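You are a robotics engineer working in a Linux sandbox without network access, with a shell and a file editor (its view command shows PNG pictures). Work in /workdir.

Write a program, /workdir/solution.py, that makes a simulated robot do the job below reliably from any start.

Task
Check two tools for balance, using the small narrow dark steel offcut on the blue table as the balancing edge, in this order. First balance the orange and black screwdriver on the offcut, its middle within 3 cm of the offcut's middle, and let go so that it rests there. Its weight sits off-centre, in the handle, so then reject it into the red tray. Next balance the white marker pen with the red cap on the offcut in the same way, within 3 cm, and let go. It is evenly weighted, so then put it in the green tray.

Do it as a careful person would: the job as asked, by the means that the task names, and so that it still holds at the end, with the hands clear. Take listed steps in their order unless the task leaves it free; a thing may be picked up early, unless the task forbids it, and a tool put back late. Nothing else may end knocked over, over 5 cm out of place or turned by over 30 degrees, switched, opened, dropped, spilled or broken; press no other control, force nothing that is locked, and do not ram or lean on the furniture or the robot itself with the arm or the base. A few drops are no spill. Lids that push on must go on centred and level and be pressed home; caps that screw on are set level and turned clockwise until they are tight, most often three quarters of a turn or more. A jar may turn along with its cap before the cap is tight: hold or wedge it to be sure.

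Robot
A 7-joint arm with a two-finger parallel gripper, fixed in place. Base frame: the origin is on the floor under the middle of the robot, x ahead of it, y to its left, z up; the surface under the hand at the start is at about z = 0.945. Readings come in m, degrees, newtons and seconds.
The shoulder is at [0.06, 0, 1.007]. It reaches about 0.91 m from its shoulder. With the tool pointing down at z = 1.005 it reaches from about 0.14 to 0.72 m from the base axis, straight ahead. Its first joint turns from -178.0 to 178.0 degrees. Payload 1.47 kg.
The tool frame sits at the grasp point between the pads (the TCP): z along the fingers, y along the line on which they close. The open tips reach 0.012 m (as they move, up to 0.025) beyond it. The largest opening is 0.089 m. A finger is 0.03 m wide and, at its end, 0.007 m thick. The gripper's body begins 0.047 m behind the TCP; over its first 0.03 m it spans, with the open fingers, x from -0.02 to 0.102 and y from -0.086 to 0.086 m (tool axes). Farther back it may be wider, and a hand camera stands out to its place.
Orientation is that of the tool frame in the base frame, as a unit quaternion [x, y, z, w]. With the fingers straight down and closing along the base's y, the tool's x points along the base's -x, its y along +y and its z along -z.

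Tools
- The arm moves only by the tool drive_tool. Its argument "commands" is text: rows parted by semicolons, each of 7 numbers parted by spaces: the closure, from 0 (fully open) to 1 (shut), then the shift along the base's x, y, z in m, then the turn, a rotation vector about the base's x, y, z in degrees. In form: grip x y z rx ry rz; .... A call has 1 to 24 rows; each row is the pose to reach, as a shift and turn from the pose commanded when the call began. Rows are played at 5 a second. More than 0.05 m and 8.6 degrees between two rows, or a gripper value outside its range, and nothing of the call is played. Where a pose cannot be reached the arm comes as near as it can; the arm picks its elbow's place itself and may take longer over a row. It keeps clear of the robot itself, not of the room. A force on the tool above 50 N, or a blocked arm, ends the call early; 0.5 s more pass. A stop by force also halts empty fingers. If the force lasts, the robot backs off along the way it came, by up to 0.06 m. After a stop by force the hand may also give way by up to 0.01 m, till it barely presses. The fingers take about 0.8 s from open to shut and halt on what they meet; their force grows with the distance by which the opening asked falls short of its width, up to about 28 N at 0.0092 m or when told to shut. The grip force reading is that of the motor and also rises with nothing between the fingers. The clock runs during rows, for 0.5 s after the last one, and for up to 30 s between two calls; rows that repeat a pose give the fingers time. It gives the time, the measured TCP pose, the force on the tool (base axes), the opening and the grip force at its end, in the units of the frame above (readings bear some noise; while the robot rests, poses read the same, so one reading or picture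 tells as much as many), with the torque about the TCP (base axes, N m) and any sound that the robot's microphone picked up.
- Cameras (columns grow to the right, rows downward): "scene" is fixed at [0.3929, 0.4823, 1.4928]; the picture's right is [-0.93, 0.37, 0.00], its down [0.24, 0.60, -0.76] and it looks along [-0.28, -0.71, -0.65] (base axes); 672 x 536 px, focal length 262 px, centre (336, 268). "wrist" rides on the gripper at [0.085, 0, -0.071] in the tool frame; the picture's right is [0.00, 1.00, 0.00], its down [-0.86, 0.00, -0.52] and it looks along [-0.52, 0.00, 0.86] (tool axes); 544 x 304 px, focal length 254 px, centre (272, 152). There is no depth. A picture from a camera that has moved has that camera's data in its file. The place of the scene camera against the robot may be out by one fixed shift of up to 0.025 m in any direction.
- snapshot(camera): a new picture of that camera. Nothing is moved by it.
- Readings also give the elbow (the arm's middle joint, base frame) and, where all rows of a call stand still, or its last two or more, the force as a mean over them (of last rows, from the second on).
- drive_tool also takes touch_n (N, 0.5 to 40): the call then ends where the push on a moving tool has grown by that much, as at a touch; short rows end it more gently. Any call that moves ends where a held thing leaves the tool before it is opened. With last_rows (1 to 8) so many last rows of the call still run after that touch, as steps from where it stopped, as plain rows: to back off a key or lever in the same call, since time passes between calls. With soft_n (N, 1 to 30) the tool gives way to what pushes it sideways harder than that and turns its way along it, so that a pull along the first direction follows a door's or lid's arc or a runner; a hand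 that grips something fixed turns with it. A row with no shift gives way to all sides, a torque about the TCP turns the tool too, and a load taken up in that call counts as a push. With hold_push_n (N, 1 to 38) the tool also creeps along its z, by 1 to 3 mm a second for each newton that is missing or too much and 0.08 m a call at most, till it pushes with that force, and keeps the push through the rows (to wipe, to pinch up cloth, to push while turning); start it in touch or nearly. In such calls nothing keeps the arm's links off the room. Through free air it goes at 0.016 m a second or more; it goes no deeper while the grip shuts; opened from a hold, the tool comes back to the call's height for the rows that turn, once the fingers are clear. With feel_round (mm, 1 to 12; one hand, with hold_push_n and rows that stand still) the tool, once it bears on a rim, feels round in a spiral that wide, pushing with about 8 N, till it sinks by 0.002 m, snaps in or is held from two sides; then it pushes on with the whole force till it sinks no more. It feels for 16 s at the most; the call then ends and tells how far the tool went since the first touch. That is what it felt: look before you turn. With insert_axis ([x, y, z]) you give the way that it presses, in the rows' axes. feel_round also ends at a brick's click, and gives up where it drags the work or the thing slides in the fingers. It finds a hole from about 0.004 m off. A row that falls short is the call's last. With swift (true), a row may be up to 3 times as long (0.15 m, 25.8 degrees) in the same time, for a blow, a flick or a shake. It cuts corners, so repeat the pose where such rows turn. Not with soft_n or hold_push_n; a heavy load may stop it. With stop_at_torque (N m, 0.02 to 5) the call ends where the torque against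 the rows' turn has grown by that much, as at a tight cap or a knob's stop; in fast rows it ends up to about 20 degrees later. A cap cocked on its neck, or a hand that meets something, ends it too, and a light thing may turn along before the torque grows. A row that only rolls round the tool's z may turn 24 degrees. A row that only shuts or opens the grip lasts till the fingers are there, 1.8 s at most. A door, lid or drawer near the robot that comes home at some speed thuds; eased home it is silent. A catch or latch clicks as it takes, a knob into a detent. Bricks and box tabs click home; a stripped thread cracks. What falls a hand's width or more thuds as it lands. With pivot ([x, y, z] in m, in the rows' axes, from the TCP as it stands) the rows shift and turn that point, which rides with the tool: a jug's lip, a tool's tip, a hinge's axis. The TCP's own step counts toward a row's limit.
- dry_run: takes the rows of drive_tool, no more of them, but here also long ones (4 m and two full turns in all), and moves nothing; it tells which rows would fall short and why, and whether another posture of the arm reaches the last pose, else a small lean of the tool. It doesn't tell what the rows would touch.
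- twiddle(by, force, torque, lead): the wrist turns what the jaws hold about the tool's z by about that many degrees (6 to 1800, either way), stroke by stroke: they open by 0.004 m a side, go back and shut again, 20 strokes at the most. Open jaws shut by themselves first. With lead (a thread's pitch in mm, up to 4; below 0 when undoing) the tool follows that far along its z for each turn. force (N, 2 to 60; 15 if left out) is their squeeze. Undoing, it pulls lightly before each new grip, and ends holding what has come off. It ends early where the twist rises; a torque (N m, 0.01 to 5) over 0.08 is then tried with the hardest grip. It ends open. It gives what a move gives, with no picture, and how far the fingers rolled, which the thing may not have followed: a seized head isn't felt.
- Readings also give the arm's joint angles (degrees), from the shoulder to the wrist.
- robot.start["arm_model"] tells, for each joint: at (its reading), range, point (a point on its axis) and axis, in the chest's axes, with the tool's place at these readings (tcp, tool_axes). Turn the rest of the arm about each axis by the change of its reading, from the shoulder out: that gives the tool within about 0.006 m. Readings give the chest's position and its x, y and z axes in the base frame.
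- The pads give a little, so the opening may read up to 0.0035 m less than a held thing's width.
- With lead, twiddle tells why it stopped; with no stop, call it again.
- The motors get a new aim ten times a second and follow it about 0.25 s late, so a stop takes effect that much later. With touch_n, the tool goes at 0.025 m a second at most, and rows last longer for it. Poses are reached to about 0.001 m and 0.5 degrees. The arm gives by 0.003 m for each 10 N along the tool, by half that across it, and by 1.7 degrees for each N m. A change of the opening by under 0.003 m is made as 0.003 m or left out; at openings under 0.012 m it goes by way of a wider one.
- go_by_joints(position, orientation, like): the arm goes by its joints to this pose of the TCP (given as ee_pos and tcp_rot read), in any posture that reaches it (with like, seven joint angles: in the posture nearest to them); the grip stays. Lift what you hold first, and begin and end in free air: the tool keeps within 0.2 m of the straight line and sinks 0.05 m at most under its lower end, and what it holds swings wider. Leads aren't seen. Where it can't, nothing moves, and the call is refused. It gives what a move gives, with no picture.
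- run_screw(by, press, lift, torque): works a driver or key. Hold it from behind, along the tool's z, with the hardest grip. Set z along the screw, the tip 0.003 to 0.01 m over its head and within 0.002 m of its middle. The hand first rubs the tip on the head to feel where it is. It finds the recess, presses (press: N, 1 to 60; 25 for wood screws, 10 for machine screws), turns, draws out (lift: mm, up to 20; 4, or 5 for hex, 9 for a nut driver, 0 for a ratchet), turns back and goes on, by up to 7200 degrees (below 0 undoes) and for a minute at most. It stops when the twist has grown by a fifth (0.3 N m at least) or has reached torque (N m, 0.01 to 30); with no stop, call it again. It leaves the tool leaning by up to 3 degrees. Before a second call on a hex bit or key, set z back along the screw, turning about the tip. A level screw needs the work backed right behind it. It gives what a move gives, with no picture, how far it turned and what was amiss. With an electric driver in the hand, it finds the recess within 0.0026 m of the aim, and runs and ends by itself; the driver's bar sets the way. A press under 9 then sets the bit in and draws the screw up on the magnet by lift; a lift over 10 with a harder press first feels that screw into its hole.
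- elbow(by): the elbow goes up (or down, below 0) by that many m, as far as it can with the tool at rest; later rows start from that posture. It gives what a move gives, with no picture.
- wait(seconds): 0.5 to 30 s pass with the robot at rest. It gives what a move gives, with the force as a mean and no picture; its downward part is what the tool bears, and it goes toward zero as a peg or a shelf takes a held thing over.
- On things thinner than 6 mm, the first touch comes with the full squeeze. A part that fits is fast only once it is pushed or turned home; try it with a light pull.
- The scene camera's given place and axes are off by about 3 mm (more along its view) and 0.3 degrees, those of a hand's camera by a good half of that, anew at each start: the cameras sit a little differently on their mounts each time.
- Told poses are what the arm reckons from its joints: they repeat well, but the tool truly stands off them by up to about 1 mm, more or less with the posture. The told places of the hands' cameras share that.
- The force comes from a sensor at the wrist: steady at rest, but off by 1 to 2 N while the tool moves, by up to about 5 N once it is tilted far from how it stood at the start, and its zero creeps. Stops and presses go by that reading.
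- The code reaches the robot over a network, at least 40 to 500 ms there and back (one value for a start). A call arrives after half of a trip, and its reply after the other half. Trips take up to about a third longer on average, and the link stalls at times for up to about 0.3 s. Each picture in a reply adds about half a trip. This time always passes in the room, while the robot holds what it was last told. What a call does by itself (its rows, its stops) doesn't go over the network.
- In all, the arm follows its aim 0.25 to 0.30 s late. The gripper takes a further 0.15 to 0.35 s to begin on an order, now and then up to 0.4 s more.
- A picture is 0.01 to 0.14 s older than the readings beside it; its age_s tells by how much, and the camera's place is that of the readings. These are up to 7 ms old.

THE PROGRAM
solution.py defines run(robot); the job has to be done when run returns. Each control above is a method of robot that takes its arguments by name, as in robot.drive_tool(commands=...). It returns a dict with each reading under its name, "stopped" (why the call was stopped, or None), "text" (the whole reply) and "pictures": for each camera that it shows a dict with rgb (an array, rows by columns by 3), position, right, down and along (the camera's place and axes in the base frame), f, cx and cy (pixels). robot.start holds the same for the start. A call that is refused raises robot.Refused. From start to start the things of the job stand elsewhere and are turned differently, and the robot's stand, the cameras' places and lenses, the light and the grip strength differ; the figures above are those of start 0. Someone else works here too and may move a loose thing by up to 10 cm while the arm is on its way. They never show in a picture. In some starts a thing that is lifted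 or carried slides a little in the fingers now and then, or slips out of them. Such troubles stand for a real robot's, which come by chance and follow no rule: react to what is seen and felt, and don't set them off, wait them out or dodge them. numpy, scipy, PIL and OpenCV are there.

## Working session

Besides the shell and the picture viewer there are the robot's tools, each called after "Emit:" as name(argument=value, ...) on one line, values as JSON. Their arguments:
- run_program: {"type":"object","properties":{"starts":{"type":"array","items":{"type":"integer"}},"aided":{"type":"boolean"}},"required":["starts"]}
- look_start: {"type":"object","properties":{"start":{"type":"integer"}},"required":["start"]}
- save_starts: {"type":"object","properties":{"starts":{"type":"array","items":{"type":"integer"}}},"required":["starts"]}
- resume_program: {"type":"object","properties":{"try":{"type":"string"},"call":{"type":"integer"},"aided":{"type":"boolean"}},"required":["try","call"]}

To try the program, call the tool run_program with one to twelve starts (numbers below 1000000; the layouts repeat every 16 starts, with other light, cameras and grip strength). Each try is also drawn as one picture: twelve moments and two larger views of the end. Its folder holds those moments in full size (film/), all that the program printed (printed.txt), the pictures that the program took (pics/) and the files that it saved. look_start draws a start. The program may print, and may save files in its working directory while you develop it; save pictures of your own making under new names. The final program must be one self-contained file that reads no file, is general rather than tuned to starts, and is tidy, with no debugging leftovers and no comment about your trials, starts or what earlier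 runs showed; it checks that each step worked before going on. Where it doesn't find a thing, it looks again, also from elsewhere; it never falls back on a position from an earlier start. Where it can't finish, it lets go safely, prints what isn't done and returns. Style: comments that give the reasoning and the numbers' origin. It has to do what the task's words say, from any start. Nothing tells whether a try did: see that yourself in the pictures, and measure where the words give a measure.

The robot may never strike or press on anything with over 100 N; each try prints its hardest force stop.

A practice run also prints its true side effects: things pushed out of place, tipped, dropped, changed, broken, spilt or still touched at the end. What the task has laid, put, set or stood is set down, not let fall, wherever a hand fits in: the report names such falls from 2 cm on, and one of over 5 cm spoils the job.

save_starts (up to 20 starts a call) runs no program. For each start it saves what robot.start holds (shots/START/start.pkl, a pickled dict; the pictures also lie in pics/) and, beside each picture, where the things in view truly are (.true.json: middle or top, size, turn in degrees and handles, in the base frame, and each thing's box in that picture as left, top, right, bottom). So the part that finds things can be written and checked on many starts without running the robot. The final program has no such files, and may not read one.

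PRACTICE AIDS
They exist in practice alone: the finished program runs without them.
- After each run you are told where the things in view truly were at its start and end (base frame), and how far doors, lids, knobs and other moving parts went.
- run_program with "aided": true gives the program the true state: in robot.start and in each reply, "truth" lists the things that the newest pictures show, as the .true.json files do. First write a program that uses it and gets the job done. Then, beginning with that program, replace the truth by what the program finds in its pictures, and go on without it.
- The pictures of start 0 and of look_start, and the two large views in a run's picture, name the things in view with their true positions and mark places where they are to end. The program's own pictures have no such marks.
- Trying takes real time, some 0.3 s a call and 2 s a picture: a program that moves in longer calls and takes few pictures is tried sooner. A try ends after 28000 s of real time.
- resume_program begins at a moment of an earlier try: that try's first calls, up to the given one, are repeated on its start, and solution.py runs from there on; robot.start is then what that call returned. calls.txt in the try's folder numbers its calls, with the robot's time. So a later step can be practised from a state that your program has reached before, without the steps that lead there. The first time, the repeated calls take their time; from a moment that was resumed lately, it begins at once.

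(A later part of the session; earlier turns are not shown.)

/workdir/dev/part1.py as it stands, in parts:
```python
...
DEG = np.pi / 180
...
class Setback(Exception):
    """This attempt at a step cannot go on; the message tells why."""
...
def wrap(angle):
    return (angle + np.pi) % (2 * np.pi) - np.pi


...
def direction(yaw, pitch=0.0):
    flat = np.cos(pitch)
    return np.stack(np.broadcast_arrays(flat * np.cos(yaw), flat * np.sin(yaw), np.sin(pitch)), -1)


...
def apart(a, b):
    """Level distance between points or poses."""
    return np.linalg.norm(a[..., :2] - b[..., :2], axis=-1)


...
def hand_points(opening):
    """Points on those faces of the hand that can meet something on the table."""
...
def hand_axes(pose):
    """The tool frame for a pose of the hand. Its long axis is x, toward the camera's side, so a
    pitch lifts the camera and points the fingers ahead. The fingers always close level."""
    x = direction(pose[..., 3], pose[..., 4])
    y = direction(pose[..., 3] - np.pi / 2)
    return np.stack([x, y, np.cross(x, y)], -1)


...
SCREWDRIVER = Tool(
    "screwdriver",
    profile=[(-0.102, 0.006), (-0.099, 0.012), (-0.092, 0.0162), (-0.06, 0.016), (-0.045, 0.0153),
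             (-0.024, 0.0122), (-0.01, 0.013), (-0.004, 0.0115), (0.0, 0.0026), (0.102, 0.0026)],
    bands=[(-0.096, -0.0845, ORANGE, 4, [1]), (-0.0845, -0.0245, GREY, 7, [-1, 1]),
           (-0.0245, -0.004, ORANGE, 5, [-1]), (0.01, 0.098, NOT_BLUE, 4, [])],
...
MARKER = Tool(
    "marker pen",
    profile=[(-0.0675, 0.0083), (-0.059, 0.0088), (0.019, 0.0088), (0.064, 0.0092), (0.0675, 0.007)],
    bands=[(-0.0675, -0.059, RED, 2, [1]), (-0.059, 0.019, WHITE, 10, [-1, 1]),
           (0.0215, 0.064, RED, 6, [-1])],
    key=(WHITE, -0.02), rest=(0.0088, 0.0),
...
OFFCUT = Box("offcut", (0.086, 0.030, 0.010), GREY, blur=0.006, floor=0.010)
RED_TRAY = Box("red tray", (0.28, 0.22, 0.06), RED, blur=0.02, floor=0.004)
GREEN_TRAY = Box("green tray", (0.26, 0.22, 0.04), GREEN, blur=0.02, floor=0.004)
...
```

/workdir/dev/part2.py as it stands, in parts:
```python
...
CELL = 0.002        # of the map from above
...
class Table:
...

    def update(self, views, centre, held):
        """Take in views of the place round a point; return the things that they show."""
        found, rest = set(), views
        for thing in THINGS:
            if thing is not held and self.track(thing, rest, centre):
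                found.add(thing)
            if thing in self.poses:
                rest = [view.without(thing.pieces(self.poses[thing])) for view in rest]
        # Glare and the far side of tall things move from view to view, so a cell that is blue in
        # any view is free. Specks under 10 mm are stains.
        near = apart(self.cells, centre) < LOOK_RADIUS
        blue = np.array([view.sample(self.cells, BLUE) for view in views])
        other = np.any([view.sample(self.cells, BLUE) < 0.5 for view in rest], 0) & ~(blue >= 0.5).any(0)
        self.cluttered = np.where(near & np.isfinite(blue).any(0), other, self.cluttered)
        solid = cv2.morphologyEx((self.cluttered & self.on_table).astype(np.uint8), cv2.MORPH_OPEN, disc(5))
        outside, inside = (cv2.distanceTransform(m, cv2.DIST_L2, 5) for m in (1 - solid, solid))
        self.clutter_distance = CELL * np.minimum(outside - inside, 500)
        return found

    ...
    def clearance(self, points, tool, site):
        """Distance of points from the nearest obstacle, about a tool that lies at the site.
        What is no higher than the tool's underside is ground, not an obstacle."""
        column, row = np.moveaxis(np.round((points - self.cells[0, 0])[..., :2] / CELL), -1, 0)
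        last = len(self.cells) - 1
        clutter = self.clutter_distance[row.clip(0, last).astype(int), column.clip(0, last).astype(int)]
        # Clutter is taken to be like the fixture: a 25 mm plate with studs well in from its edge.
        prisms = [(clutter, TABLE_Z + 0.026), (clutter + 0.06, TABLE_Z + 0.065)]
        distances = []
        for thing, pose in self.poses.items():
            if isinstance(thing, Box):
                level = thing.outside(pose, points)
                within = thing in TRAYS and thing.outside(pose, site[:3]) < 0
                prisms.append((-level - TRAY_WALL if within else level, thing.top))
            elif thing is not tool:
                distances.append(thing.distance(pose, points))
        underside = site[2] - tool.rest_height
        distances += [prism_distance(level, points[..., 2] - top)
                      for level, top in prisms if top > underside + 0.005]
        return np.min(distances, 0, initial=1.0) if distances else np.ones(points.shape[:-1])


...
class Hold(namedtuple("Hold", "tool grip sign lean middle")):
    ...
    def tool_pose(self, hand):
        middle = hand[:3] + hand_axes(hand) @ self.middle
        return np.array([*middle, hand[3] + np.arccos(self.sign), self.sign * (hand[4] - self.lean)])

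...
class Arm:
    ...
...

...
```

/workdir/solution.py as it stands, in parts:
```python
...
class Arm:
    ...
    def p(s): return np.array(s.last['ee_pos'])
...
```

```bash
        axis = direction(0.0, self.lean)
        outward = [(0, 1, 0), (0, -1, 0), np.cross(axis, (0, 1, 0))]
        return np.vstack([self.middle + s * self.sign * axis + self.tool.radius(s) * way for way in outward])


# The tool's pose, the hand's, and the fingers' opening as they come or go.
Stance = namedtuple("Stance", "cost site hand opening")


def best_stance(table, hold, sites, costs, room=0.010):
    """The cheapest of some sites for the held tool, counting in the arm's posture and the
    clearance, of which the room asked for is plenty. None if all are out of reach."""
    hands = hold.hand_pose(sites)
    reach = stretch(raised(hands, HOVER))
    costs = costs + 0.3 * (twist(hands) / (90 * DEG)) ** 2 + 2 * ramp(reach, 0.59, MAX_STRETCH) ** 2
    usable = np.flatnonzero((reach < MAX_STRETCH) & (np.abs(twist(hands)) < MAX_TWIST) & np.isfinite(costs))
    shapes = {slack: hand_points(hold.grip.width + slack) for slack in SLACKS}
    flanks = hold.tool_points()
    best = None
    for k in usable[np.argsort(costs[usable])][:200]:
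        if best and costs[k] >= best.cost:
            break
        axes = hand_axes(hands[k])
        for slack, shape in shapes.items():
            points = shape if len(sites) == 1 else np.vstack([shape, flanks])
            gap = table.clearance(hands[k, :3] + points @ axes.T, hold.tool, sites[k]).min()
            cost = costs[k] + SLACKS[slack] + 10 * max(0.0, 1 - gap / room) ** 2
            if not best or cost < best.cost:
                best = Stance(cost, sites[k], hands[k], hold.grip.width + slack)
    return best


def set_down_stance(table, hold, target, yaw):
    """Where on or in the target to lay the held tool, which comes with the given yaw."""
    tool, base = hold.tool, table.poses[target]
    steps = ([-0.008, 0, 0.008], [-0.005, 0, 0.005]) if target is OFFCUT else [np.linspace(-0.06, 0.06, 5)] * 2
    along, across, angle = np.array(list(itertools.product(*steps, np.arange(0, 360, 10) * DEG))).T
    axis = direction(base[3] + angle)
    middles = base[:3] + np.stack([along, across, 0 * angle], 1) @ turn(UP, base[3]).T
    costs = 0.2 * (wrap(base[3] + angle - yaw) / (90 * DEG)) ** 2
    if target is OFFCUT:
        # Across the offcut as far as the bearing keeps 8 mm from its edges, and well within the
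        # task's distance of its middle.
        middles -= np.mean(tool.bearing) * axis
        margin = -np.max([target.outside(base, middles + s * axis) for s in tool.bearing], 0)
        off = apart(middles, base)
        costs += np.cos(angle) ** 2 + 10 * ramp(-margin, -0.010, -0.002) ** 2 + 2 * (off / BALANCE_LIMIT) ** 2
        costs[(margin < 0.003) | (off > BALANCE_LIMIT - 0.004)] = np.inf
    else:
        costs += (apart(middles, base) / 0.05) ** 2
    sites = tool.resting(middles[:, 0], middles[:, 1], base[3] + angle, target.surface)
    return best_stance(table, hold, sites, costs, room=0.010 if target is OFFCUT else 0.025)


def plan_pick(table, tool, target, failed):
    """The hold, and the stance to pick with, that are cheapest along with the set-down to follow.
    Holds like those that have failed cost more."""
    site = table.flat_pose(tool)
    site = table.poses[tool] if site is None else site
    options = []
    for grip, sign, lean in itertools.product(tool.grips, (1, -1), LEANS):
        hold = Hold.planned(tool, grip, sign, lean)
        cost = grip.cost + (lean / (30 * DEG)) ** 2
        cost += sum(2 * (grip is old.grip) + (sign == old.sign) for old in failed)
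        # Fingers shut on the shaft hide the handle behind them from the camera.
        cost += 2 * (grip.width < 0.01 and sign > 0)
        stance = best_stance(table, hold, site[None], np.array([cost]))
        if stance:
            options.append((stance, hold))
    best, least = None, np.inf
    for stance, hold in sorted(options, key=lambda option: option[0].cost):
        goal = set_down_stance(table, hold, target, site[3]) if stance.cost < least else None
        if goal and stance.cost + goal.cost < least:
            best, least = (hold, stance, goal), stance.cost + goal.cost
    if not best:
        raise Setback(f"no grip on the {tool.name} is within reach")
    return best


def overhead(pose):
    """The pose at travelling height or above, drawn toward the robot as far as the reach demands."""
    pose = raised(pose, max(0.0, TRAVEL_Z - pose[2]))
    while stretch(pose) > MAX_STRETCH:
        pose[:3] -= 0.004 * direction(azimuth(pose))
    return pose


# ---------------------------------------------------------------------------------------------
# The arm
# ---------------------------------------------------------------------------------------------

class Arm:
    """Moves by absolute poses, and knows what it holds."""

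    def __init__(self, robot):
        self.robot, self.reading = robot, robot.start
        self.closure = 0.0
        self.hold = None

    @property
    def pose(self):
        x = Rotation.from_quat(self.reading["tcp_rot"]).apply([1.0, 0.0, 0.0])
        return np.array([*self.reading["ee_pos"], np.arctan2(x[1], x[0]), np.arcsin(x[2])])

    def drive(self, poses, **options):
        turned_back = Rotation.from_quat(self.reading["tcp_rot"]).inv()
        turns = (Rotation.from_matrix(hand_axes(poses)) * turned_back).as_rotvec(degrees=True)
        rows = np.column_stack([np.full(len(poses), self.closure), poses[:, :3] - self.pose[:3], turns])
        commands = "; ".join(" ".join(f"{value:.5f}" for value in row) for row in rows)
        self.reading = self.robot.drive_tool(commands=commands, **options)

    def glide(self, goal, step, **options):
        """Go straight toward a pose by rows of at most that step; tell whether a force stopped it.
        The hand turns the way that keeps the last joint in its range."""
        start, goal = self.pose, goal.copy()
        start[3], goal[3] = (azimuth(pose) + twist(pose) for pose in (start, goal))
        change = goal - start
        count = int(max(np.linalg.norm(change[:3]) / step, np.linalg.norm(change[3:]) / (7 * DEG))) + 1
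        path = np.linspace(start, goal, count + 1)[1:]
        for part in np.array_split(path, (count + 23) // 24):
            self.drive(part, **options)
            if self.reading["stopped"] or np.linalg.norm(self.pose[:3] - part[-1, :3]) > 0.004:
                return bool(self.reading["stopped"])
        return False

    def move(self, goal, step=0.035):
        """Go through free air."""
        self.glide(goal, step)
        if self.hold and self.reading["opening"] < 0.001:
            tool, self.hold = self.hold.tool, None
            raise Setback(f"the {tool.name} slipped out of the fingers")
        if np.linalg.norm(self.pose[:3] - goal[:3]) > 0.006:
            raise Setback(f"the arm fell short ({self.reading['stopped']})")

    def travel(self, goal):
        """Rise clear of all on the table, then go to a pose at that height or above."""
        if self.pose[2] < TRAVEL_Z - 0.005:
            self.move(overhead(self.pose), step=0.02)
        self.move(overhead(goal))

    def feel(self, goal, step):
        """Go toward a pose until something is touched; return how far short of it that was.
        The force reading wanders by up to 2 N in motion, and a stop comes 0.3 s late."""
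        self.glide(goal, step, touch_n=2.5)
        return np.linalg.norm(self.pose[:3] - goal[:3])

    def set_opening(self, opening):
        self.closure = float(np.clip(1 - opening / FULL_OPENING, 0, 1))
        self.reading = self.robot.drive_tool(commands=f"{self.closure:.4f} 0 0 0 0 0 0")

    def unwind(self):
        """Take the posture with the elbow up and the wrist mid-range, with the camera on the far
        side. This goes by the joints and may sag by 0.05 m, so it is done high up."""
        pose = self.pose
        pose[2] = max(pose[2], TRAVEL_Z + 0.08)
        self.travel(pose)
        pose = overhead(np.array([*self.pose[:3], azimuth(self.pose), 0.0]))
        self.reading = self.robot.go_by_joints(
            position=pose[:3].tolist(), orientation=Rotation.from_matrix(hand_axes(pose)).as_quat().tolist(),
            like=[float(azimuth(pose) / DEG), 0, 0, 90, 0, 70, 0])

    def view(self):
        """The wrist camera's view without the fingers. A held tool is measured in it, in case it
        has slid, and is blanked out too."""
        hand = self.pose
        slices = hand[:3] + finger_slices(self.reading["opening"], FINGER_OUTLINE[:, 0]) @ hand_axes(hand).T
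        fingers = [np.vstack(pair) for finger in slices for pair in zip(finger, finger[1:])]
        view = View(self.robot.snapshot(camera="wrist")["pictures"]["wrist"]).without(fingers, margin=5)
        if not self.hold:
            return view
        tool, expected = self.hold.tool, self.hold.tool_pose(hand)
        axis = direction(*expected[3:])
        slid = [expected + [*(s * axis), 0, 0] for s in (0.0, -0.02, 0.02)]
        fit = max((refine(tool, [view], pose, ANY_WAY) for pose in slid), key=lambda f: f.quality * f.seen)
        if convincing(tool, fit):
            self.hold = self.hold.refitted(hand, fit.pose)
        return view.without(tool.pieces(self.hold.tool_pose(hand)), margin=6)

    def scene(self):
        return View(self.robot.snapshot(camera="scene")["pictures"]["scene"])


# ---------------------------------------------------------------------------------------------
# The job
# ---------------------------------------------------------------------------------------------

STEPS = [(SCREWDRIVER, OFFCUT), (SCREWDRIVER, RED_TRAY), (MARKER, OFFCUT), (MARKER, GREEN_TRAY)]
ATTEMPTS = 7
SIGHT = np.array([-0.40, 0.0, 0.917])  # in the tool frame: into the picture, clear of the fingers


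def scene_leads(view):
    """Points where each thing may be, the likeliest first."""
    leads = {}
    for thing in THINGS:
        fits = [fit for fit in search(thing, [view]) if fit.quality * fit.seen > 0.2]
        leads[thing] = [fit.pose[:3] for fit in fits]
        if fits:
            view = view.without(thing.pieces(fits[0].pose), margin=1)
    return leads


class Job:
    def __init__(self, robot):
        scene = View(robot.start["pictures"]["scene"])
        self.robot, self.arm, self.table = robot, Arm(robot), Table(scene)
        self.hints = {thing: points[0] for thing, points in scene_leads(scene).items() if points}

    def look(self, point, distance):
        """Take two views of a point from side by side; return the things that they show."""
        arm = self.arm
        if arm.hold:  # the tool stays level, and wide of the point so as not to hide it
            yaw = azimuth(point) if self.carry_yaw is None else self.carry_yaw
            pose, side = np.array([0, 0, 0, yaw, arm.hold.lean]), 0.075
        else:  # from afar the arm needs the lean, which also turns the camera straight down
            lean = CAMERA_LEAN * ramp(apart(point, SHOULDER), 0.3, 0.55)
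            pose, side = np.array([0, 0, 0, azimuth(point), lean]), 0.05
        spots = [point - hand_axes(pose) @ (CAMERA_AT + distance * SIGHT + [0, y, 0]) for y in (-side, side)]
        views = []
        for spot in sorted(spots, key=lambda spot: apart(spot, arm.pose)):
            arm.travel(np.array([*spot, *pose[3:]]))
            views.append(arm.view())
        found = self.table.update(views, point, arm.hold and arm.hold.tool)
        self.hints.update({thing: self.table.poses[thing][:3] for thing in found})
        return found

    def leads(self, thing):
        """Points to look at: where it was last seen, where the scene camera sees it now, and
        where a search of the whole table from higher up shows it."""
        if thing in self.hints:
            yield self.hints[thing]
        yield from scene_leads(self.arm.scene())[thing]
        coarse = slice(None, None, round(0.2 / CELL))
        points = self.table.cells[coarse, coarse][self.table.on_table[coarse, coarse]]
        points = points[apart(points, SHOULDER) < WORK_RADIUS - 0.1]
        for point in points[np.argsort(azimuth(points))]:
            if thing in self.look(point, 0.33):
                yield self.hints[thing]

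    def locate(self, thing):
        """Measure a thing with the wrist camera, from where it is in the middle of the views."""
        distance = 0.33 if thing in TRAYS and not self.arm.hold else 0.22
        for point in self.leads(thing):
            for _ in range(3):
                if thing not in self.look(np.array([*point[:2], TABLE_Z + thing.rest_height]), distance):
                    break
                if apart(self.hints[thing], point) < 0.05:
                    return
                point = self.hints[thing]
        raise Setback(f"the {thing.name} is nowhere to be seen")

    def pick(self, hold, stance):
        arm, tool = self.arm, hold.tool
        arm.travel(stance.hand)
        arm.set_opening(stance.opening)
        if arm.feel(raised(stance.hand, HOVER), step=0.005) > 0.004:
            raise Setback(f"something is in the way over the {tool.name}")
        fit = refine(tool, [arm.view()], stance.site)
        if fit.quality < 0.4 or apart(fit.pose, stance.site) > 0.005 or abs(fit.pose[3] - stance.site[3]) > 4 * DEG:
            raise Setback(f"the {tool.name} has moved")
        self.failed.append(hold)  # until it is known to have worked
        if arm.feel(stance.hand, step=0.003) > 0.003:
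            raise Setback(f"the fingers met something beside the {tool.name}")
        arm.set_opening(0.0)
        # The pads give by up to 3.5 mm; empty fingers read zero.
        if not max(0.001, hold.grip.width - 0.007) < arm.reading["opening"] < hold.grip.width + 0.004:
            arm.set_opening(stance.opening)
            raise Setback(f"the fingers did not close on the {tool.name}")
        arm.hold = hold
        del self.table.poses[tool]

    def lower(self, stance):
        """Lower the held tool from its hover till it bears; return how high over the site it did.
        Rows of 1.2 mm keep the push after the late stop to about 6 N."""
        arm, hand = self.arm, self.arm.hold.hand_pose(stance.site)
        if arm.feel(raised(hand, 0.008), step=0.003) < 0.002:
            arm.feel(raised(hand, -0.018), step=0.0012)
        return arm.pose[2] - hand[2]

    def let_go(self, opening):
        arm = self.arm
        self.hints[arm.hold.tool] = arm.hold.tool_pose(arm.pose)[:3]
        arm.hold = None
        arm.set_opening(opening)
        arm.move(raised(arm.pose, HOVER), step=0.006)

    def place(self, target):
        arm = self.arm
        for _ in range(3):
            self.locate(target)
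            stance = set_down_stance(self.table, arm.hold, target, arm.hold.tool_pose(arm.pose)[3])
            if not stance:
                break
            arm.travel(stance.hand)
            if arm.feel(raised(stance.hand, HOVER), step=0.005) > 0.004:
                continue
            arm.view()  # the tool may have slid on the way
            arm.move(raised(arm.hold.hand_pose(stance.site), HOVER), step=0.005)
            if self.lower(stance) < 0.008:
                self.let_go(stance.opening)
                return
        raise Setback(f"the {arm.hold.tool.name} could not be laid on the {target.name}")

    def put_back(self, stance):
        """Lay the held tool where it came from."""
        self.arm.travel(self.arm.hold.hand_pose(stance.site))
        self.lower(stance)
        self.let_go(stance.opening)

    def check(self, tool, target):
        """Leave the tool to itself for a while, then see that it lies as the task asks."""
        self.clear_hand()
        self.arm.reading = self.robot.wait(seconds=2)
        self.locate(tool)
        if self.table.ground(tool)[0] is not target or self.table.flat_pose(tool) is None:
            raise Setback(f"the {tool.name} does not lie flat on the {target.name}")
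        if target is OFFCUT and apart(self.table.poses[tool], self.table.poses[target]) > BALANCE_LIMIT:
            raise Setback(f"the {tool.name} is too far from the offcut's middle")

    def clear_hand(self):
        self.arm.travel(self.arm.pose)
        self.arm.set_opening(FULL_OPENING)

    def transfer(self, tool, target):
        self.carry_yaw = None
        self.arm.unwind()
        # The trays are measured even where they are only in the way.
        for tray in TRAYS:
            if tray not in self.table.poses and tray is not target:
                self.locate(tray)
        self.locate(target)
        self.locate(tool)
        if target not in self.table.poses:
            raise Setback(f"the {target.name} has moved")
        hold, stance, goal = plan_pick(self.table, tool, target, self.failed)
        self.pick(hold, stance)
        self.carry_yaw = goal.hand[3]
        try:
            self.place(target)
        finally:
            if self.arm.hold:
                self.put_back(stance)
        self.check(tool, target)

    def do(self, tool, target):
        """One step, begun again after each setback; tell whether it was done."""
        self.failed = []
        for _ in range(ATTEMPTS):
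            try:
                self.clear_hand()
                self.transfer(tool, target)
                return True
            except (Setback, self.robot.Refused) as why:
                print(f"{tool.name} to {target.name}: {why}")
        return False


def run(robot):
    job = Job(robot)
    for number, (tool, target) in enumerate(STEPS):
        if not job.do(tool, target):
            print("Not done: " + ", ".join(f"{a.name} to {b.name}" for a, b in STEPS[number:]))
            break
    job.clear_hand()
    job.arm.unwind()
E
cat > dev/test4.py <<'E'
# offline: table update + planner on the recorded looks
import sys,time; sys.path.insert(0,'/workdir/dev')
from util import *
exec(open('/workdir/dev/part1.py').read()+open('/workdir/dev/part2.py').read())
np.set_printoptions(precision=3,suppress=True,linewidth=150)
N={'cross screwdriver':SCREWDRIVER,'marker pen':MARKER,'steel offcut':OFFCUT,'red scrap tray':RED_TRAY,'green finished work tray':GREEN_TRAY}
def wv(e):
    R=Rotation.from_quat(e['rot']).as_matrix()
    sl=finger_slices(e['opening'],FINGER_OUTLINE[:,0])
    pcs=[np.array(e['ee'])+f[i:i+2].reshape(-1,3)@R.T for f in sl for i in range(len(f)-1)]
    return View(e['pic']).without(pcs,5)
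D=dataset(); tiles=[]
for run in sorted({e['run'] for e in D}):
    t0=time.time()
    sc=View(load(run+'/pics/000_scene.png')); T=Table(sc); L=scene_leads(sc); t1=time.time()
    TT={}
    for e in D:
        if e['run']==run:
            for k,v in e['truth'].items(): TT.setdefault(k,v)
    print(run[-7:],'leads',[ '%.0f'%(1e3*apart(L[th][0],np.array(TT[n]['centre']))) for n,th in N.items()],'%.1fs'%(t1-t0))
    for tag in ['green finished work tray','red scrap tray','steel offcut','marker pen','cross screwdriver']:
        es=[e for e in D if e['run']==run and e['tag']==tag]
        if not es: continue
        vs=[wv(e) for e in es]
        if len(vs)==1: vs=vs*2
        f=T.update(vs,np.array(es[-1]['truth'][tag]['centre']),None)
        if N[tag] not in f: print('  NOT FOUND',tag)
        for e in es: TT.update(e['truth'])
    print('   err',[ '%.0f'%(1e3*apart(T.poses[th],np.array(TT[n]['centre']))) if th in T.poses else None for n,th in N.items()],'%.1fs'%(time.time()-t1))
    im=np.full(T.cells.shape,255,'u1'); im[~T.on_table]=230; im[T.cluttered]=(255,220,160); im[T.clutter_distance<0]=(120,120,120)
    def P(p): return np.round((p[...,:2]-T.cells[0,0,:2])/CELL).astype('i4')
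    for th,p in T.poses.items():
        for pc in th.pieces(p): cv2.polylines(im,[cv2.convexHull(P(pc))],True,(0,0,255),1)
    for tool,target in STEPS:
        t1=time.time()
        try: hold,st,goal=plan_pick(T,tool,target,[])
        except Setback as w: print('   ',w); continue
        def gap(s): return 1e3*T.clearance(s.hand[:3]+hand_points(s.opening)@hand_axes(s.hand).T,tool,s.site).min()
        print('    %-11s>%-10s at %.3f sign %2d lean %2.0f | pick cost %4.1f slack %.0f gap %3.0f tw %4.0f| put cost %4.1f slack %2.0f gap %3.0f rel %4.0f off %2.0f tw %4.0f  %.1fs'%(tool.name,target.name,hold.grip.at,hold.sign,hold.lean/DEG,st.cost,1e3*(st.opening-hold.grip.width),gap(st),twist(st.hand)/DEG,goal.cost,1e3*(goal.opening-hold.grip.width),gap(goal),wrap(goal.site[3]-T.poses[target][3])/DEG,1e3*apart(goal.site,T.poses[target]),twist(goal.hand)/DEG,time.time()-t1))
        for pc in tool.pieces(goal.site): cv2.polylines(im,[cv2.convexHull(P(pc))],True,(255,0,0),1)
        T.poses[tool]=goal.site
    tiles.append(im[::-1][390:990,650:1120])
Image.fromarray(np.vstack([np.hstack(tiles[i:i+4]) for i in range(0,12,4)])).save('/workdir/pics/plans.png')
E
time python3 dev/test4.py
```

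```text
start10 leads ['5', '7', '5', '5', '6'] 3.4s
   err ['2', '2', '6', '45', '1'] 5.9s
    screwdriver>offcut     at -0.047 sign  1 lean 12 | pick cost  0.7 slack 18 gap  53 tw -123| put cost  2.6 slack 18 gap   9 rel   10 off 11 tw  115  1.0s
    screwdriver>red tray   at -0.047 sign  1 lean 12 | pick cost  0.7 slack 18 gap   9 tw  115| put cost  0.4 slack 18 gap  27 rel  -10 off  0 tw  104  0.1s
    marker pen >offcut     at -0.002 sign -1 lean 12 | pick cost  0.2 slack 18 gap  90 tw   40| put cost  1.7 slack 18 gap  10 rel -180 off  9 tw  102  0.4s
    marker pen >green tray at -0.035 sign  1 lean 24 | pick cost  3.4 slack 12 gap   7 tw  -82| put cost  0.2 slack 18 gap  35 rel -110 off  0 tw   -7  0.2s
start13 leads ['3', '8', '6', '1', '5'] 1.6s
   err ['1', '1', '0', '2', '1'] 5.3s
    screwdriver>offcut     at 0.022 sign -1 lean 32 | pick cost  4.5 slack 12 gap  11 tw   39| put cost  1.4 slack 18 gap  48 rel  160 off 11 tw   42  0.0s
    screwdriver>red tray   at -0.047 sign -1 lean 12 | pick cost  0.3 slack 18 gap   9 tw   37| put cost  0.1 slack 18 gap  31 rel   30 off  0 tw   28  0.1s
    marker pen >offcut     at -0.002 sign -1 lean  0 | pick cost  0.1 slack 18 gap  83 tw   43| put cost  0.6 slack 18 gap  26 rel  140 off  0 tw   19  0.1s
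    marker pen >green tray at -0.002 sign -1 lean 12 | pick cost  0.2 slack 18 gap  26 tw   19| put cost  0.4 slack 18 gap  50 rel   10 off 30 tw   26  0.1s
start14 leads ['11', '7', '393', '8', '8'] 3.5s
   err ['3', '2', '3', '2', '1'] 5.5s
    screwdriver>offcut     at -0.047 sign -1 lean 12 | pick cost  0.2 slack 18 gap  25 tw   38| put cost  1.4 slack 18 gap  17 rel   20 off 11 tw    1  0.1s
    screwdriver>red tray   at -0.047 sign -1 lean  0 | pick cost  0.0 slack 18 gap  21 tw    1| put cost  0.1 slack 18 gap  24 rel  130 off  0 tw   46  0.1s
    marker pen >offcut     at -0.002 sign -1 lean  0 | pick cost  0.1 slack 18 gap 131 tw   37| put cost  0.7 slack 18 gap  22 rel   40 off  0 tw   21  0.1s
    marker pen >green tray at -0.002 sign -1 lean 24 | pick cost  0.7 slack 18 gap  11 tw   21| put cost  0.0 slack 18 gap  51 rel  100 off  0 tw   20  0.1s
start15 leads ['5', '5', '4', '4', '8'] 4.3s
   err ['1', '1', '1', '2', '1'] 6.5s
    screwdriver>offcut     at -0.047 sign -1 lean  0 | pick cost  0.1 slack 18 gap 129 tw   38| put cost  1.9 slack 18 gap  54 rel -150 off 12 tw  110  0.1s
    screwdriver>red tray   at -0.047 sign  1 lean  0 | pick cost  0.2 slack 18 gap  39 tw  -70| put cost  0.0 slack 18 gap  24 rel -130 off  0 tw  -24  0.1s
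    marker pen >offcut     at -0.002 sign -1 lean  0 | pick cost  0.2 slack 18 gap  59 tw   65| put cost  0.1 slack 18 gap  33 rel  100 off  0 tw    6  0.0s
    marker pen >green tray at -0.002 sign -1 lean 24 | pick cost  0.6 slack 18 gap  23 tw    6| put cost  0.2 slack 18 gap  49 rel   50 off  0 tw    2  0.0s
start17 leads ['5', '3', '9', '11', '13'] 3.4s
   err ['3', '4', '1', '2', '2'] 6.2s
    screwdriver>offcut     at -0.047 sign -1 lean 24 | pick cost  0.7 slack 18 gap  23 tw   34| put cost  1.6 slack 18 gap  62 rel  150 off 12 tw   78  0.1s
    screwdriver>red tray   at -0.047 sign  1 lean  0 | pick cost  0.4 slack 18 gap  54 tw -102| put cost  0.1 slack 18 gap  24 rel -130 off  0 tw  -39  0.1s
    marker pen >offcut     at -0.002 sign -1 lean  0 | pick cost  0.0 slack 18 gap  89 tw   33| put cost  0.0 slack 18 gap  86 rel   90 off  0 tw   23  0.0s
    marker pen >green tray at -0.002 sign -1 lean 12 | pick cost  0.2 slack 18 gap  67 tw   24| put cost  0.1 slack 18 gap  50 rel   10 off  0 tw   22  0.0s
start27 leads ['18', '12', '16', '13', '34'] 1.9s
   err ['3', '2', '2', '1', '1'] 5.6s
    screwdriver>offcut     at -0.047 sign -1 lean  0 | pick cost  0.0 slack 18 gap  66 tw   35| put cost  1.5 slack 18 gap  33 rel  150 off 12 tw   55  0.1s
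    screwdriver>red tray   at -0.047 sign -1 lean  0 | pick cost  0.1 slack 18 gap  33 tw   55| put cost  0.2 slack 18 gap  24 rel  130 off  0 tw   48  0.1s
    marker pen >offcut     at -0.002 sign -1 lean  0 | pick cost  0.1 slack 18 gap  57 tw   41| put cost  0.1 slack 18 gap  78 rel   90 off  0 tw   -2  0.0s
    marker pen >green tray at -0.002 sign -1 lean 12 | pick cost  0.2 slack 18 gap  83 tw   -2| put cost  0.2 slack 18 gap  65 rel   80 off  0 tw    6  0.1s
start28 leads ['1', '12', '7', '6', '7'] 2.6s
   err ['3', '2', '2', '2', '1'] 5.4s
    screwdriver>offcut     at -0.047 sign -1 lean  0 | pick cost  0.1 slack 18 gap 111 tw   40| put cost  1.4 slack 18 gap  27 rel   30 off 12 tw    2  0.1s
    screwdriver>red tray   at -0.047 sign -1 lean  0 | pick cost  0.0 slack 18 gap  27 tw    2| put cost  0.1 slack 18 gap  24 rel  130 off  0 tw   48  0.1s
    marker pen >offcut     at -0.002 sign -1 lean 12 | pick cost  0.6 slack 18 gap 319 tw   25| put cost  0.1 slack 18 gap  57 rel   80 off  0 tw   52  0.0s
    marker pen >green tray at -0.002 sign -1 lean 12 | pick cost  0.3 slack 18 gap  57 tw   52| put cost  0.5 slack 18 gap  50 rel  -10 off  0 tw    2  0.1s
_start3 leads ['18', '21', '28', '11', '24'] 3.3s
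   err ['1', '2', '1', '3', '2'] 5.8s
    screwdriver>offcut     at 0.022 sign -1 lean  0 | pick cost  2.8 slack 18 gap   9 tw   62| put cost  1.4 slack 18 gap  82 rel   20 off 11 tw   12  0.1s
    screwdriver>red tray   at -0.047 sign -1 lean  0 | pick cost  0.0 slack 18 gap  61 tw   10| put cost  0.1 slack 18 gap  24 rel  130 off  0 tw   49  0.1s
    marker pen >offcut     at -0.002 sign -1 lean  0 | pick cost  0.1 slack 18 gap  97 tw   58| put cost  0.2 slack 18 gap  83 rel   80 off  0 tw   70  0.0s
    marker pen >green tray at -0.002 sign  1 lean 24 | pick cost  1.2 slack 18 gap  88 tw -110| put cost  0.2 slack 18 gap  47 rel -130 off  0 tw   -4  0.1s
start34 leads ['21', '21', '16', '11', '12'] 4.5s
   err ['0', '1', '1', '3', '1'] 5.0s
    screwdriver>offcut     at -0.047 sign -1 lean 32 | pick cost  1.2 slack 18 gap  88 tw   28| put cost  1.4 slack 18 gap  38 rel -160 off 11 tw   42  0.1s
    screwdriver>red tray   at -0.047 sign -1 lean  0 | pick cost  0.1 slack 18 gap  86 tw   42| put cost  0.1 slack 18 gap  30 rel   10 off  0 tw   26  0.1s
    marker pen >offcut     at -0.002 sign -1 lean  0 | pick cost  0.1 slack 18 gap 119 tw   39| put cost  0.5 slack 18 gap  76 rel -110 off  0 tw   94  0.0s
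    marker pen >green tray at -0.002 sign  1 lean 24 | pick cost  0.9 slack 18 gap  84 tw  -86| put cost  0.1 slack 18 gap  44 rel  140 off  0 tw  -24  0.1s
_start4 leads ['9', '9', '10', '5', '1'] 3.9s
   err ['5', '3', '3', '3', '2'] 5.1s
    screwdriver>offcut     at -0.047 sign -1 lean 24 | pick cost  0.9 slack 18 gap 121 tw   25| put cost  1.5 slack 18 gap 131 rel  150 off 12 tw   64  0.1s
    screwdriver>red tray   at -0.047 sign -1 lean  0 | pick cost  0.1 slack 18 gap 139 tw   63| put cost  0.2 slack 18 gap  24 rel   50 off  0 tw   55  0.1s
    marker pen >offcut     at -0.002 sign -1 lean  0 | pick cost  5.2 slack 7 gap   4 tw   52| put cost  0.0 slack 18 gap 135 rel   90 off  0 tw    8  0.0s
    marker pen >green tray at -0.002 sign -1 lean 32 | pick cost  1.1 slack 18 gap 151 tw    8| put cost  0.4 slack 18 gap  36 rel  -20 off 30 tw    4  0.0s
_start5 leads ['18', '14', '16', '17', '17'] 4.1s
   err ['1', '1', '1', '3', '0'] 5.3s
    screwdriver>offcut     at 0.022 sign -1 lean  0 | pick cost  2.7 slack 18 gap  12 tw   68| put cost  1.6 slack 18 gap  39 rel   30 off 12 tw  -28  0.1s
    screwdriver>red tray   at -0.047 sign -1 lean  0 | pick cost  0.0 slack 18 gap  18 tw  -23| put cost  0.0 slack 18 gap  30 rel   10 off  0 tw    2  0.0s
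    marker pen >offcut     at -0.002 sign -1 lean  0 | pick cost  0.1 slack 18 gap  55 tw   41| put cost  0.1 slack 18 gap  42 rel   90 off  0 tw   34  0.0s
    marker pen >green tray at -0.002 sign -1 lean 32 | pick cost  1.2 slack 18 gap  17 tw   34| put cost  0.2 slack 18 gap  37 rel   70 off  0 tw    0  0.1s
_start8 leads ['15', '22', '17', '14', '9'] 2.5s
   err ['1', '0', '1', '1', '1'] 5.3s
    screwdriver>offcut     at 0.022 sign -1 lean 24 | pick cost  3.2 slack 18 gap  18 tw   47| put cost  2.5 slack 18 gap  19 rel  140 off 13 tw   95  0.1s
    screwdriver>red tray   at -0.047 sign  1 lean  0 | pick cost  0.3 slack 18 gap  34 tw  -92| put cost  0.1 slack 18 gap  25 rel  160 off  0 tw   -3  0.1s
    marker pen >offcut     at -0.002 sign -1 lean  0 | pick cost  0.1 slack 18 gap 121 tw   42| put cost  0.1 slack 18 gap  21 rel   90 off  0 tw   41  0.0s
    marker pen >green tray at -0.002 sign -1 lean 32 | pick cost  1.2 slack 18 gap  22 tw   42| put cost  0.1 slack 18 gap  39 rel  -20 off  0 tw    2  0.0s
real	1m51.689s
user	1m49.541s
sys	0m4.178s
```

View /workdir/pics/plans.png

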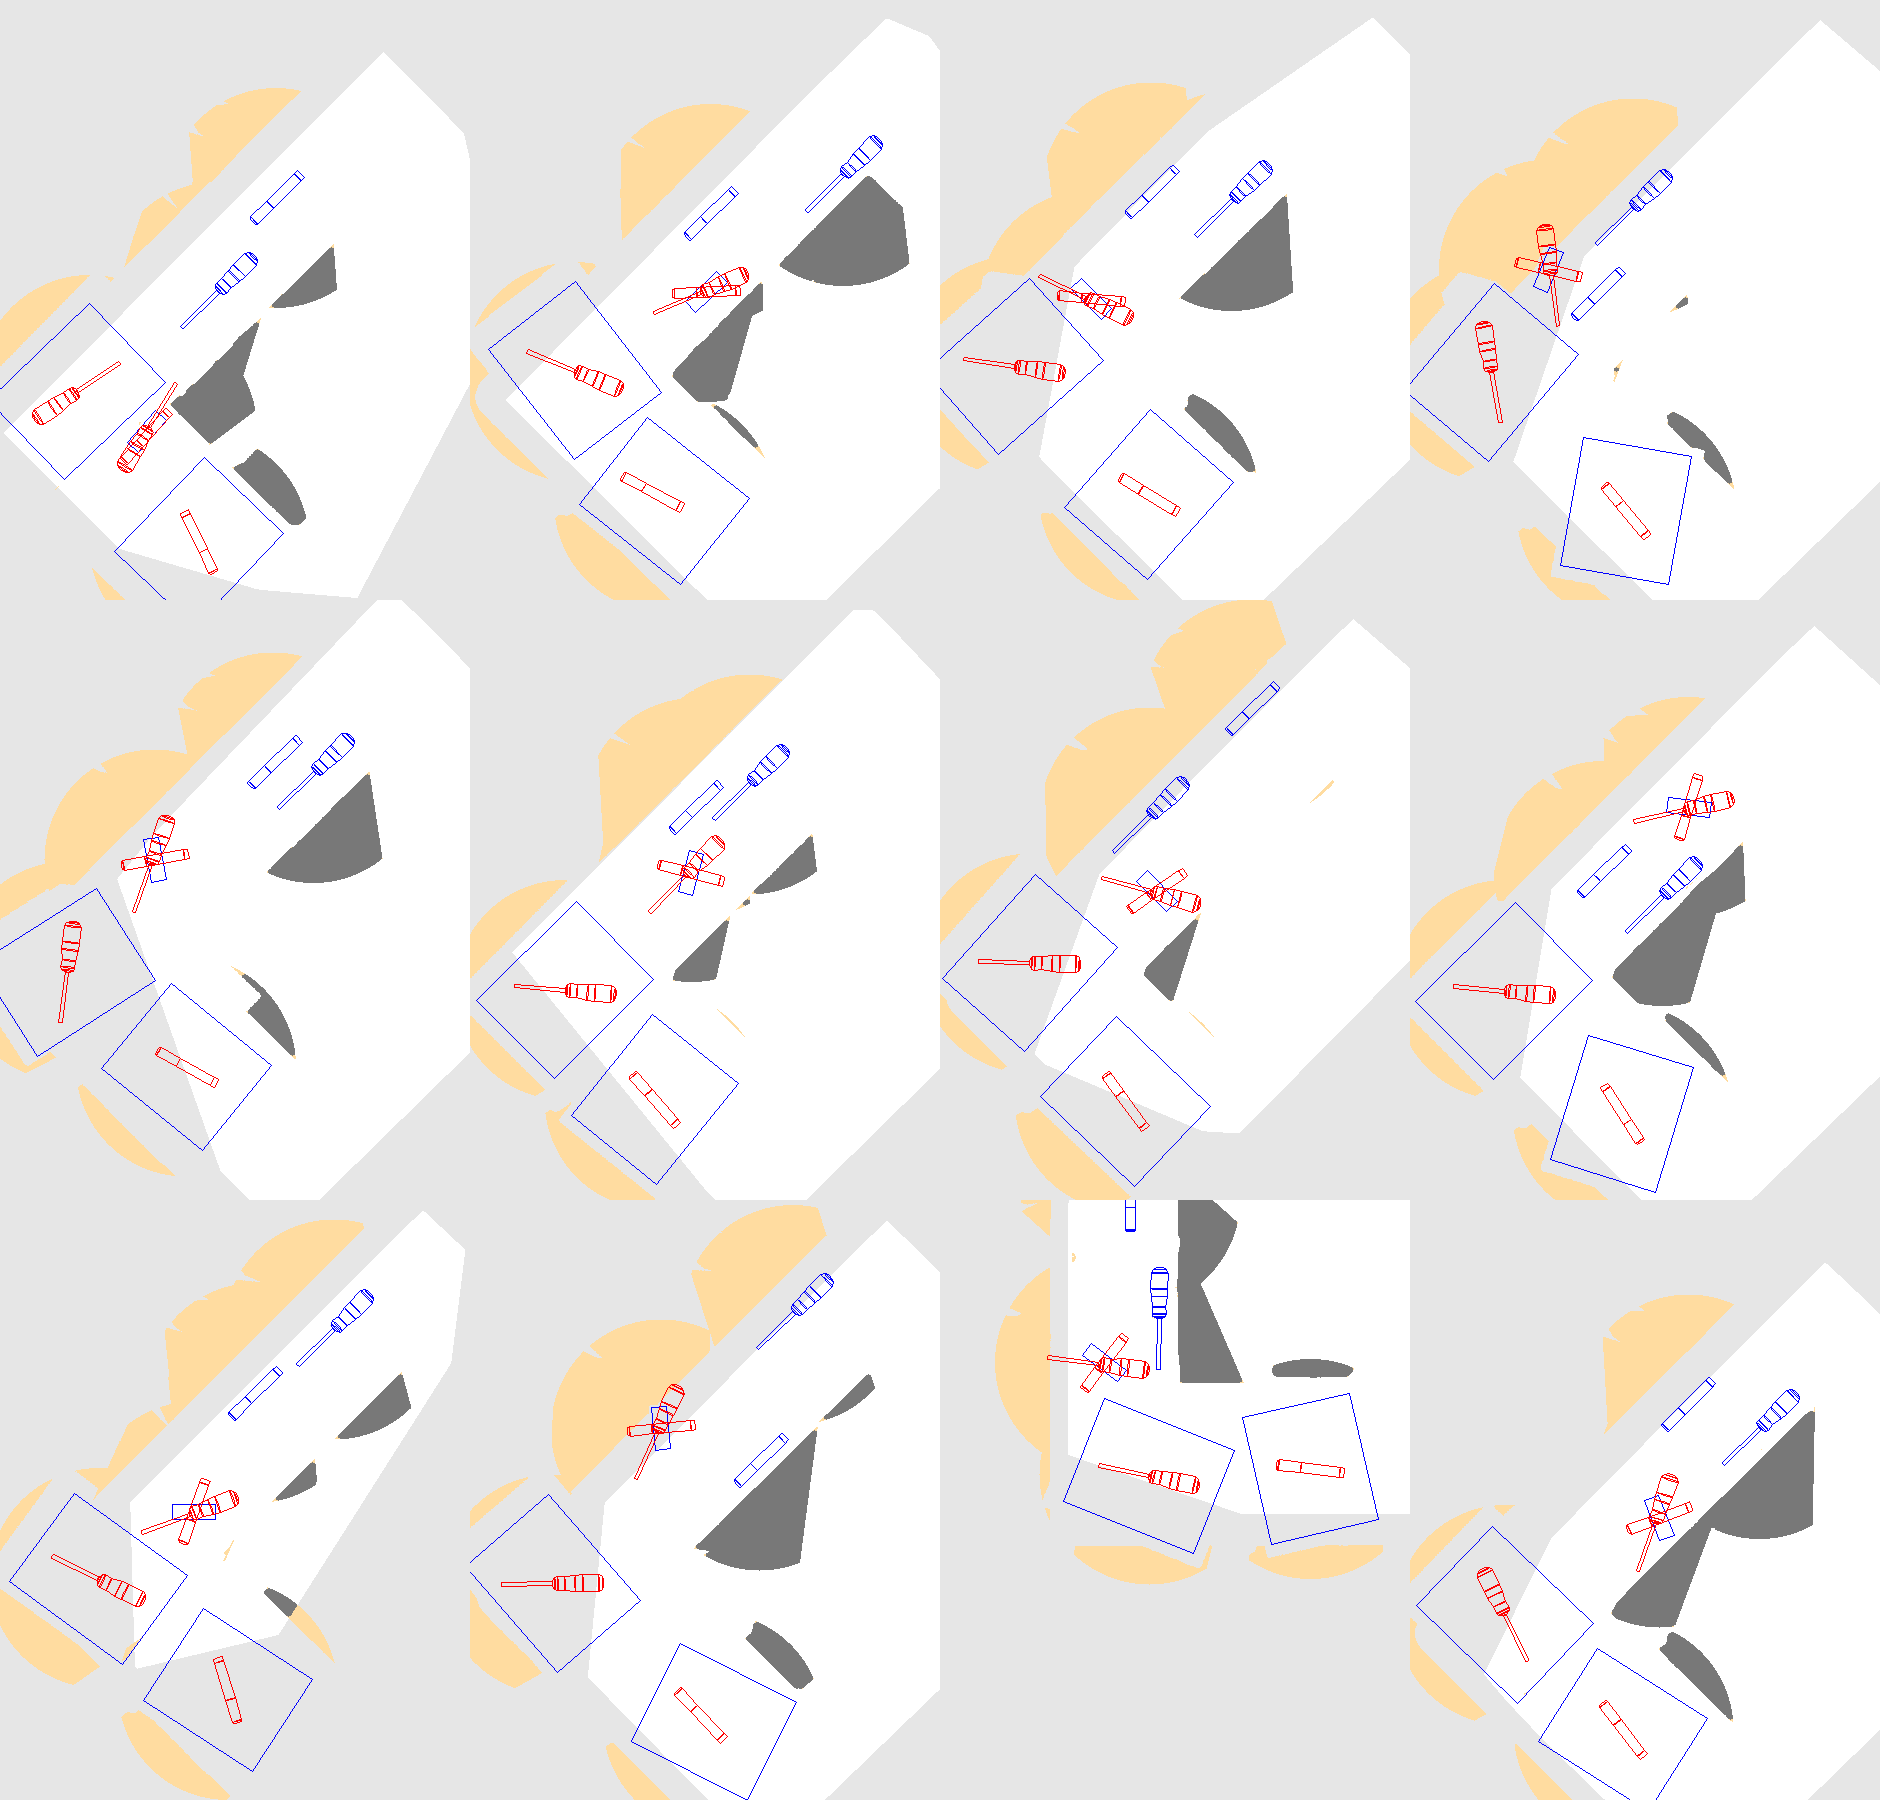

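```bash
cd /workdir; python3 - <<'E'
s=open('dev/part2.py').read()
def rep(a,b):
    global s
    assert s.count(a)==1,(a,s.count(a))
    s=s.replace(a,b)
rep('''        column, row = np.moveaxis(np.round((points - self.cells[0, 0])[..., :2] / CELL), -1, 0)
        last = len(self.cells) - 1
        clutter = self.clutter_distance[row.clip(0, last).astype(int), column.clip(0, last).astype(int)]
''','''        clutter = self.clutter_distance[self.index(points)]
''')
rep('''    def update(self, views, centre, held):''','''    def index(self, points):
        steps = np.round((points - self.cells[0, 0]) / CELL).astype(int).clip(0, len(self.cells) - 1)
        return steps[..., 1], steps[..., 0]

    def over_floor(self, points):
        return self.cluttered[self.index(points)] & ~self.on_table[self.index(points)]

    def update(self, views, centre, held):''')
rep('''        costs[(margin < 0.003)''','''        # Should it tip, it had better land on the table; the screwdriver's weight is at its rear.
        costs += 1.5 * table.over_floor(middles - 0.07 * axis)
        costs[(margin < 0.003)''')
rep('SIGHT = np.array([-0.40, 0.0, 0.917])','SIGHT = np.array([-0.45, 0.0, 0.893])')
open('dev/part2.py','w').write(s)
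E
cat > dev/debug.py <<'E'


# ===================== development logging (not part of the final program) =====================
import time as _time, traceback as _tb
_N = {'cross screwdriver': SCREWDRIVER, 'marker pen': MARKER, 'steel offcut': OFFCUT, 'red scrap tray': RED_TRAY, 'green finished work tray': GREEN_TRAY}
_truth = {}
_log = None
_calls = [0, 0.0]
np.set_printoptions(precision=3, suppress=True, linewidth=170)
def LOG(*a):
    print('[%3d %5.1f]' % tuple(_calls), *a, file=_log, flush=True)
def _take(r):
    for t in r.get('truth') or []:
        th = _N.get(t['name'])
        if th:
            new = np.array([*t['centre'], t['yaw'] * DEG, t.get('tilt', 0)])
            if th in _truth and isinstance(th, Box) and apart(new, _truth[th]) > 0.002:
                LOG('TRUTH moved', th.name, (new - _truth[th])[:4])
            _truth[th] = new
class _Proxy:
    def __init__(s, r):
        s._r = r; s.start = r.start; s.Refused = r.Refused; _take(r.start)
    def __getattr__(s, k):
        f = getattr(s._r, k)
        def g(**kw):
            _calls[0] += 1
            r = f(**kw); _take(r)
            _calls[1] = r.get('t', _calls[1])
            if r.get('stopped'): LOG('  stop:', r['stopped'][:70], 'z %.4f' % r['ee_pos'][2], 'F', r['force'])
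            for line in r['text'].split('\n'):
                if 'sound' in line or 'heard' in line or 'thud' in line: LOG('  ', line[:150])
            return r
        return g
def _err(th, pose):
    if th not in _truth: return '-'
    t = _truth[th]; d = pose[:3] - t[:3]
    dy = wrap(pose[3] - t[3]) if isinstance(th, Tool) else wrap(2 * (pose[3] - t[3])) / 2
    return 'err along %.1f lat %.1f z %.1f yaw %.1f (tilt %.1f)' % (d @ direction(t[3]) * 1e3, d @ direction(t[3] + np.pi / 2) * 1e3, d[2] * 1e3, dy / DEG, t[4])
def _wrap(cls, name, after=None, before=None):
    f = getattr(cls, name)
    def g(self, *a, **k):
        b = before(self, *a, **k) if before else None
        r = f(self, *a, **k)
        if after: after(self, r, *a, **k)
        return r
    setattr(cls, name, g)
def _desc(p): return '(%.3f %.3f %.4f yaw %.0f pitch %.1f)' % (*p[:3], wrap(p[3]) / DEG, p[4] / DEG)
_wrap(Job, 'locate', lambda s, r, th: LOG('located', th.name, _desc(s.table.poses[th]), _err(th, s.table.poses[th])))
_wrap(Job, 'look', lambda s, r, p, d: LOG('  look', p, d, sorted(t.name[:5] for t in r), 'q', np.round(s.arm.reading['joint angles']).astype(int)))
_wrap(Job, 'transfer', before=lambda s, a, b: LOG('=== transfer', a.name, '->', b.name))
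_wrap(Job, 'pick', lambda s, r, h, st: LOG('picked; opening', s.arm.reading['opening'], 'force', s.arm.reading['grasp_force'], 'q', np.round(s.arm.reading['joint angles']).astype(int)),
      before=lambda s, h, st: LOG('plan grip %.3f sign %d lean %.0f cost %.1f open %.4f' % (h.grip.at, h.sign, h.lean / DEG, st.cost, st.opening), _desc(st.hand), 'gap %.1f' % (1e3 * s.table.clearance(st.hand[:3] + hand_points(st.opening) @ hand_axes(st.hand).T, h.tool, st.site).min())))
_wrap(Job, 'lower', lambda s, r, st: LOG('lowered: %.1f mm high; cost %.1f open %.4f' % (r * 1e3, st.cost, st.opening), _desc(st.site), 'q', np.round(s.arm.reading['joint angles']).astype(int)))
def _view(s, r):
    if s.hold:
        LOG('  held: middle', s.hold.middle * 1e3, 'lean %.1f' % (s.hold.lean / DEG), 'open', s.reading['opening'], _err(s.hold.tool, s.hold.tool_pose(s.pose)))
_wrap(Arm, 'view', _view)
def _checked(s, r, tool, target):
    t = _truth
    LOG('CHECK ok', tool.name, target.name, 'est off %.1f' % (1e3 * apart(s.table.poses[tool], s.table.poses[target])),
        ('true off %.1f z %.4f tilt %.1f' % (1e3 * apart(t[tool], t[target]), t[tool][2], t[tool][4])) if tool in t and target in t else '')
_wrap(Job, 'check', _checked)
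_si = Setback.__init__
Setback.__init__ = lambda s, why: (LOG('SETBACK', why), _si(s, why))[1]
_run = run
def run(robot):
    global _log
    _log = open('log.txt', 'w')
    try:
        _run(_Proxy(robot))
    except Exception:
        LOG(_tb.format_exc()); raise
    LOG('end, cpu %.0f' % _time.process_time())
E
cat > dev/build.sh <<'E'
#!/bin/bash
cd /workdir
if [ "$1" = debug ]; then cat dev/part1.py dev/part2.py dev/debug.py > solution.py; else cat dev/part1.py dev/part2.py > solution.py; fi
python3 -c "import ast;ast.parse(open('/workdir/solution.py').read())" && wc -l solution.py
E
chmod +x dev/build.sh; dev/build.sh debug
```

```text
1010 solution.py
```

Emit:
run_program(starts=[0,3], aided=true)

```text
start 0: the program ran to its end; ended at 292 s after 178 calls; force stops 0; side effects: none; picture: runs/009_start0/film.png
truly, at the start (base frame, m): cross screwdriver middle [0.479, -0.154, 0.96], turned -135.0 degrees; steel offcut middle [0.453, 0.006, 0.95], turned -2.0 degrees; red scrap tray middle [0.246, -0.338, 0.975], turned 29.0 degrees; marker pen middle [0.658, 0.19, 0.954], turned -135.0 degrees; green finished work tray middle [0.497, -0.578, 0.965], turned -92.0 degrees; flange nut middle [0.598, -0.287, 0.99], turned -135.0 degrees; flange nut middle [0.669, -0.358, 0.99], turned -135.0 degrees
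truly, at the end (base frame, m): cross screwdriver middle [0.262, -0.34, 0.964], turned 157.0 degrees; steel offcut middle [0.453, 0.006, 0.95], turned -2.0 degrees; red scrap tray middle [0.246, -0.338, 0.975], turned 29.0 degrees; marker pen middle [0.498, -0.575, 0.958], turned 128.0 degrees; green finished work tray middle [0.497, -0.578, 0.965], turned -92.0 degrees; flange nut middle [0.598, -0.287, 0.99], turned -135.0 degrees; flange nut middle [0.669, -0.358, 0.99], turned -135.0 degrees; clamp bar middle [0.731, -0.154, 0.978], turned -135.0 degrees; steel clamping fixture middle [0.767, -0.189, 0.976], turned -135.0 degrees

start 3: the program ran to its end; ended at 443 s after 267 calls; force stops 0; side effects: none; picture: runs/009_start3/film.png
truly, at the start (base frame, m): cross screwdriver middle [0.584, -0.151, 0.96], turned -135.0 degrees; steel offcut middle [0.636, 0.027, 0.95], turned -7.0 degrees; red scrap tray middle [0.269, -0.339, 0.975], turned -135.0 degrees; marker pen middle [0.466, -0.101, 0.954], turned -135.0 degrees; green finished work tray middle [0.504, -0.585, 0.965], turned -107.0 degrees; flange nut middle [0.634, -0.322, 0.99], turned -135.0 degrees
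truly, at the end (base frame, m): cross screwdriver middle [0.267, -0.338, 0.964], turned -115.0 degrees; red scrap tray middle [0.269, -0.339, 0.975], turned -135.0 degrees; marker pen middle [0.506, -0.588, 0.957], turned -57.0 degrees; green finished work tray middle [0.504, -0.585, 0.965], turned -107.0 degrees; flange nut middle [0.634, -0.322, 0.99], turned -135.0 degrees; flange nut middle [0.704, -0.393, 0.99], turned -135.0 degrees
screwdriver to offcut: the screwdriver could not be laid on the offcut
screwdriver to offcut: the screwdriver slipped out of the fingers
marker pen to offcut: the marker pen slipped out of the fingers
```

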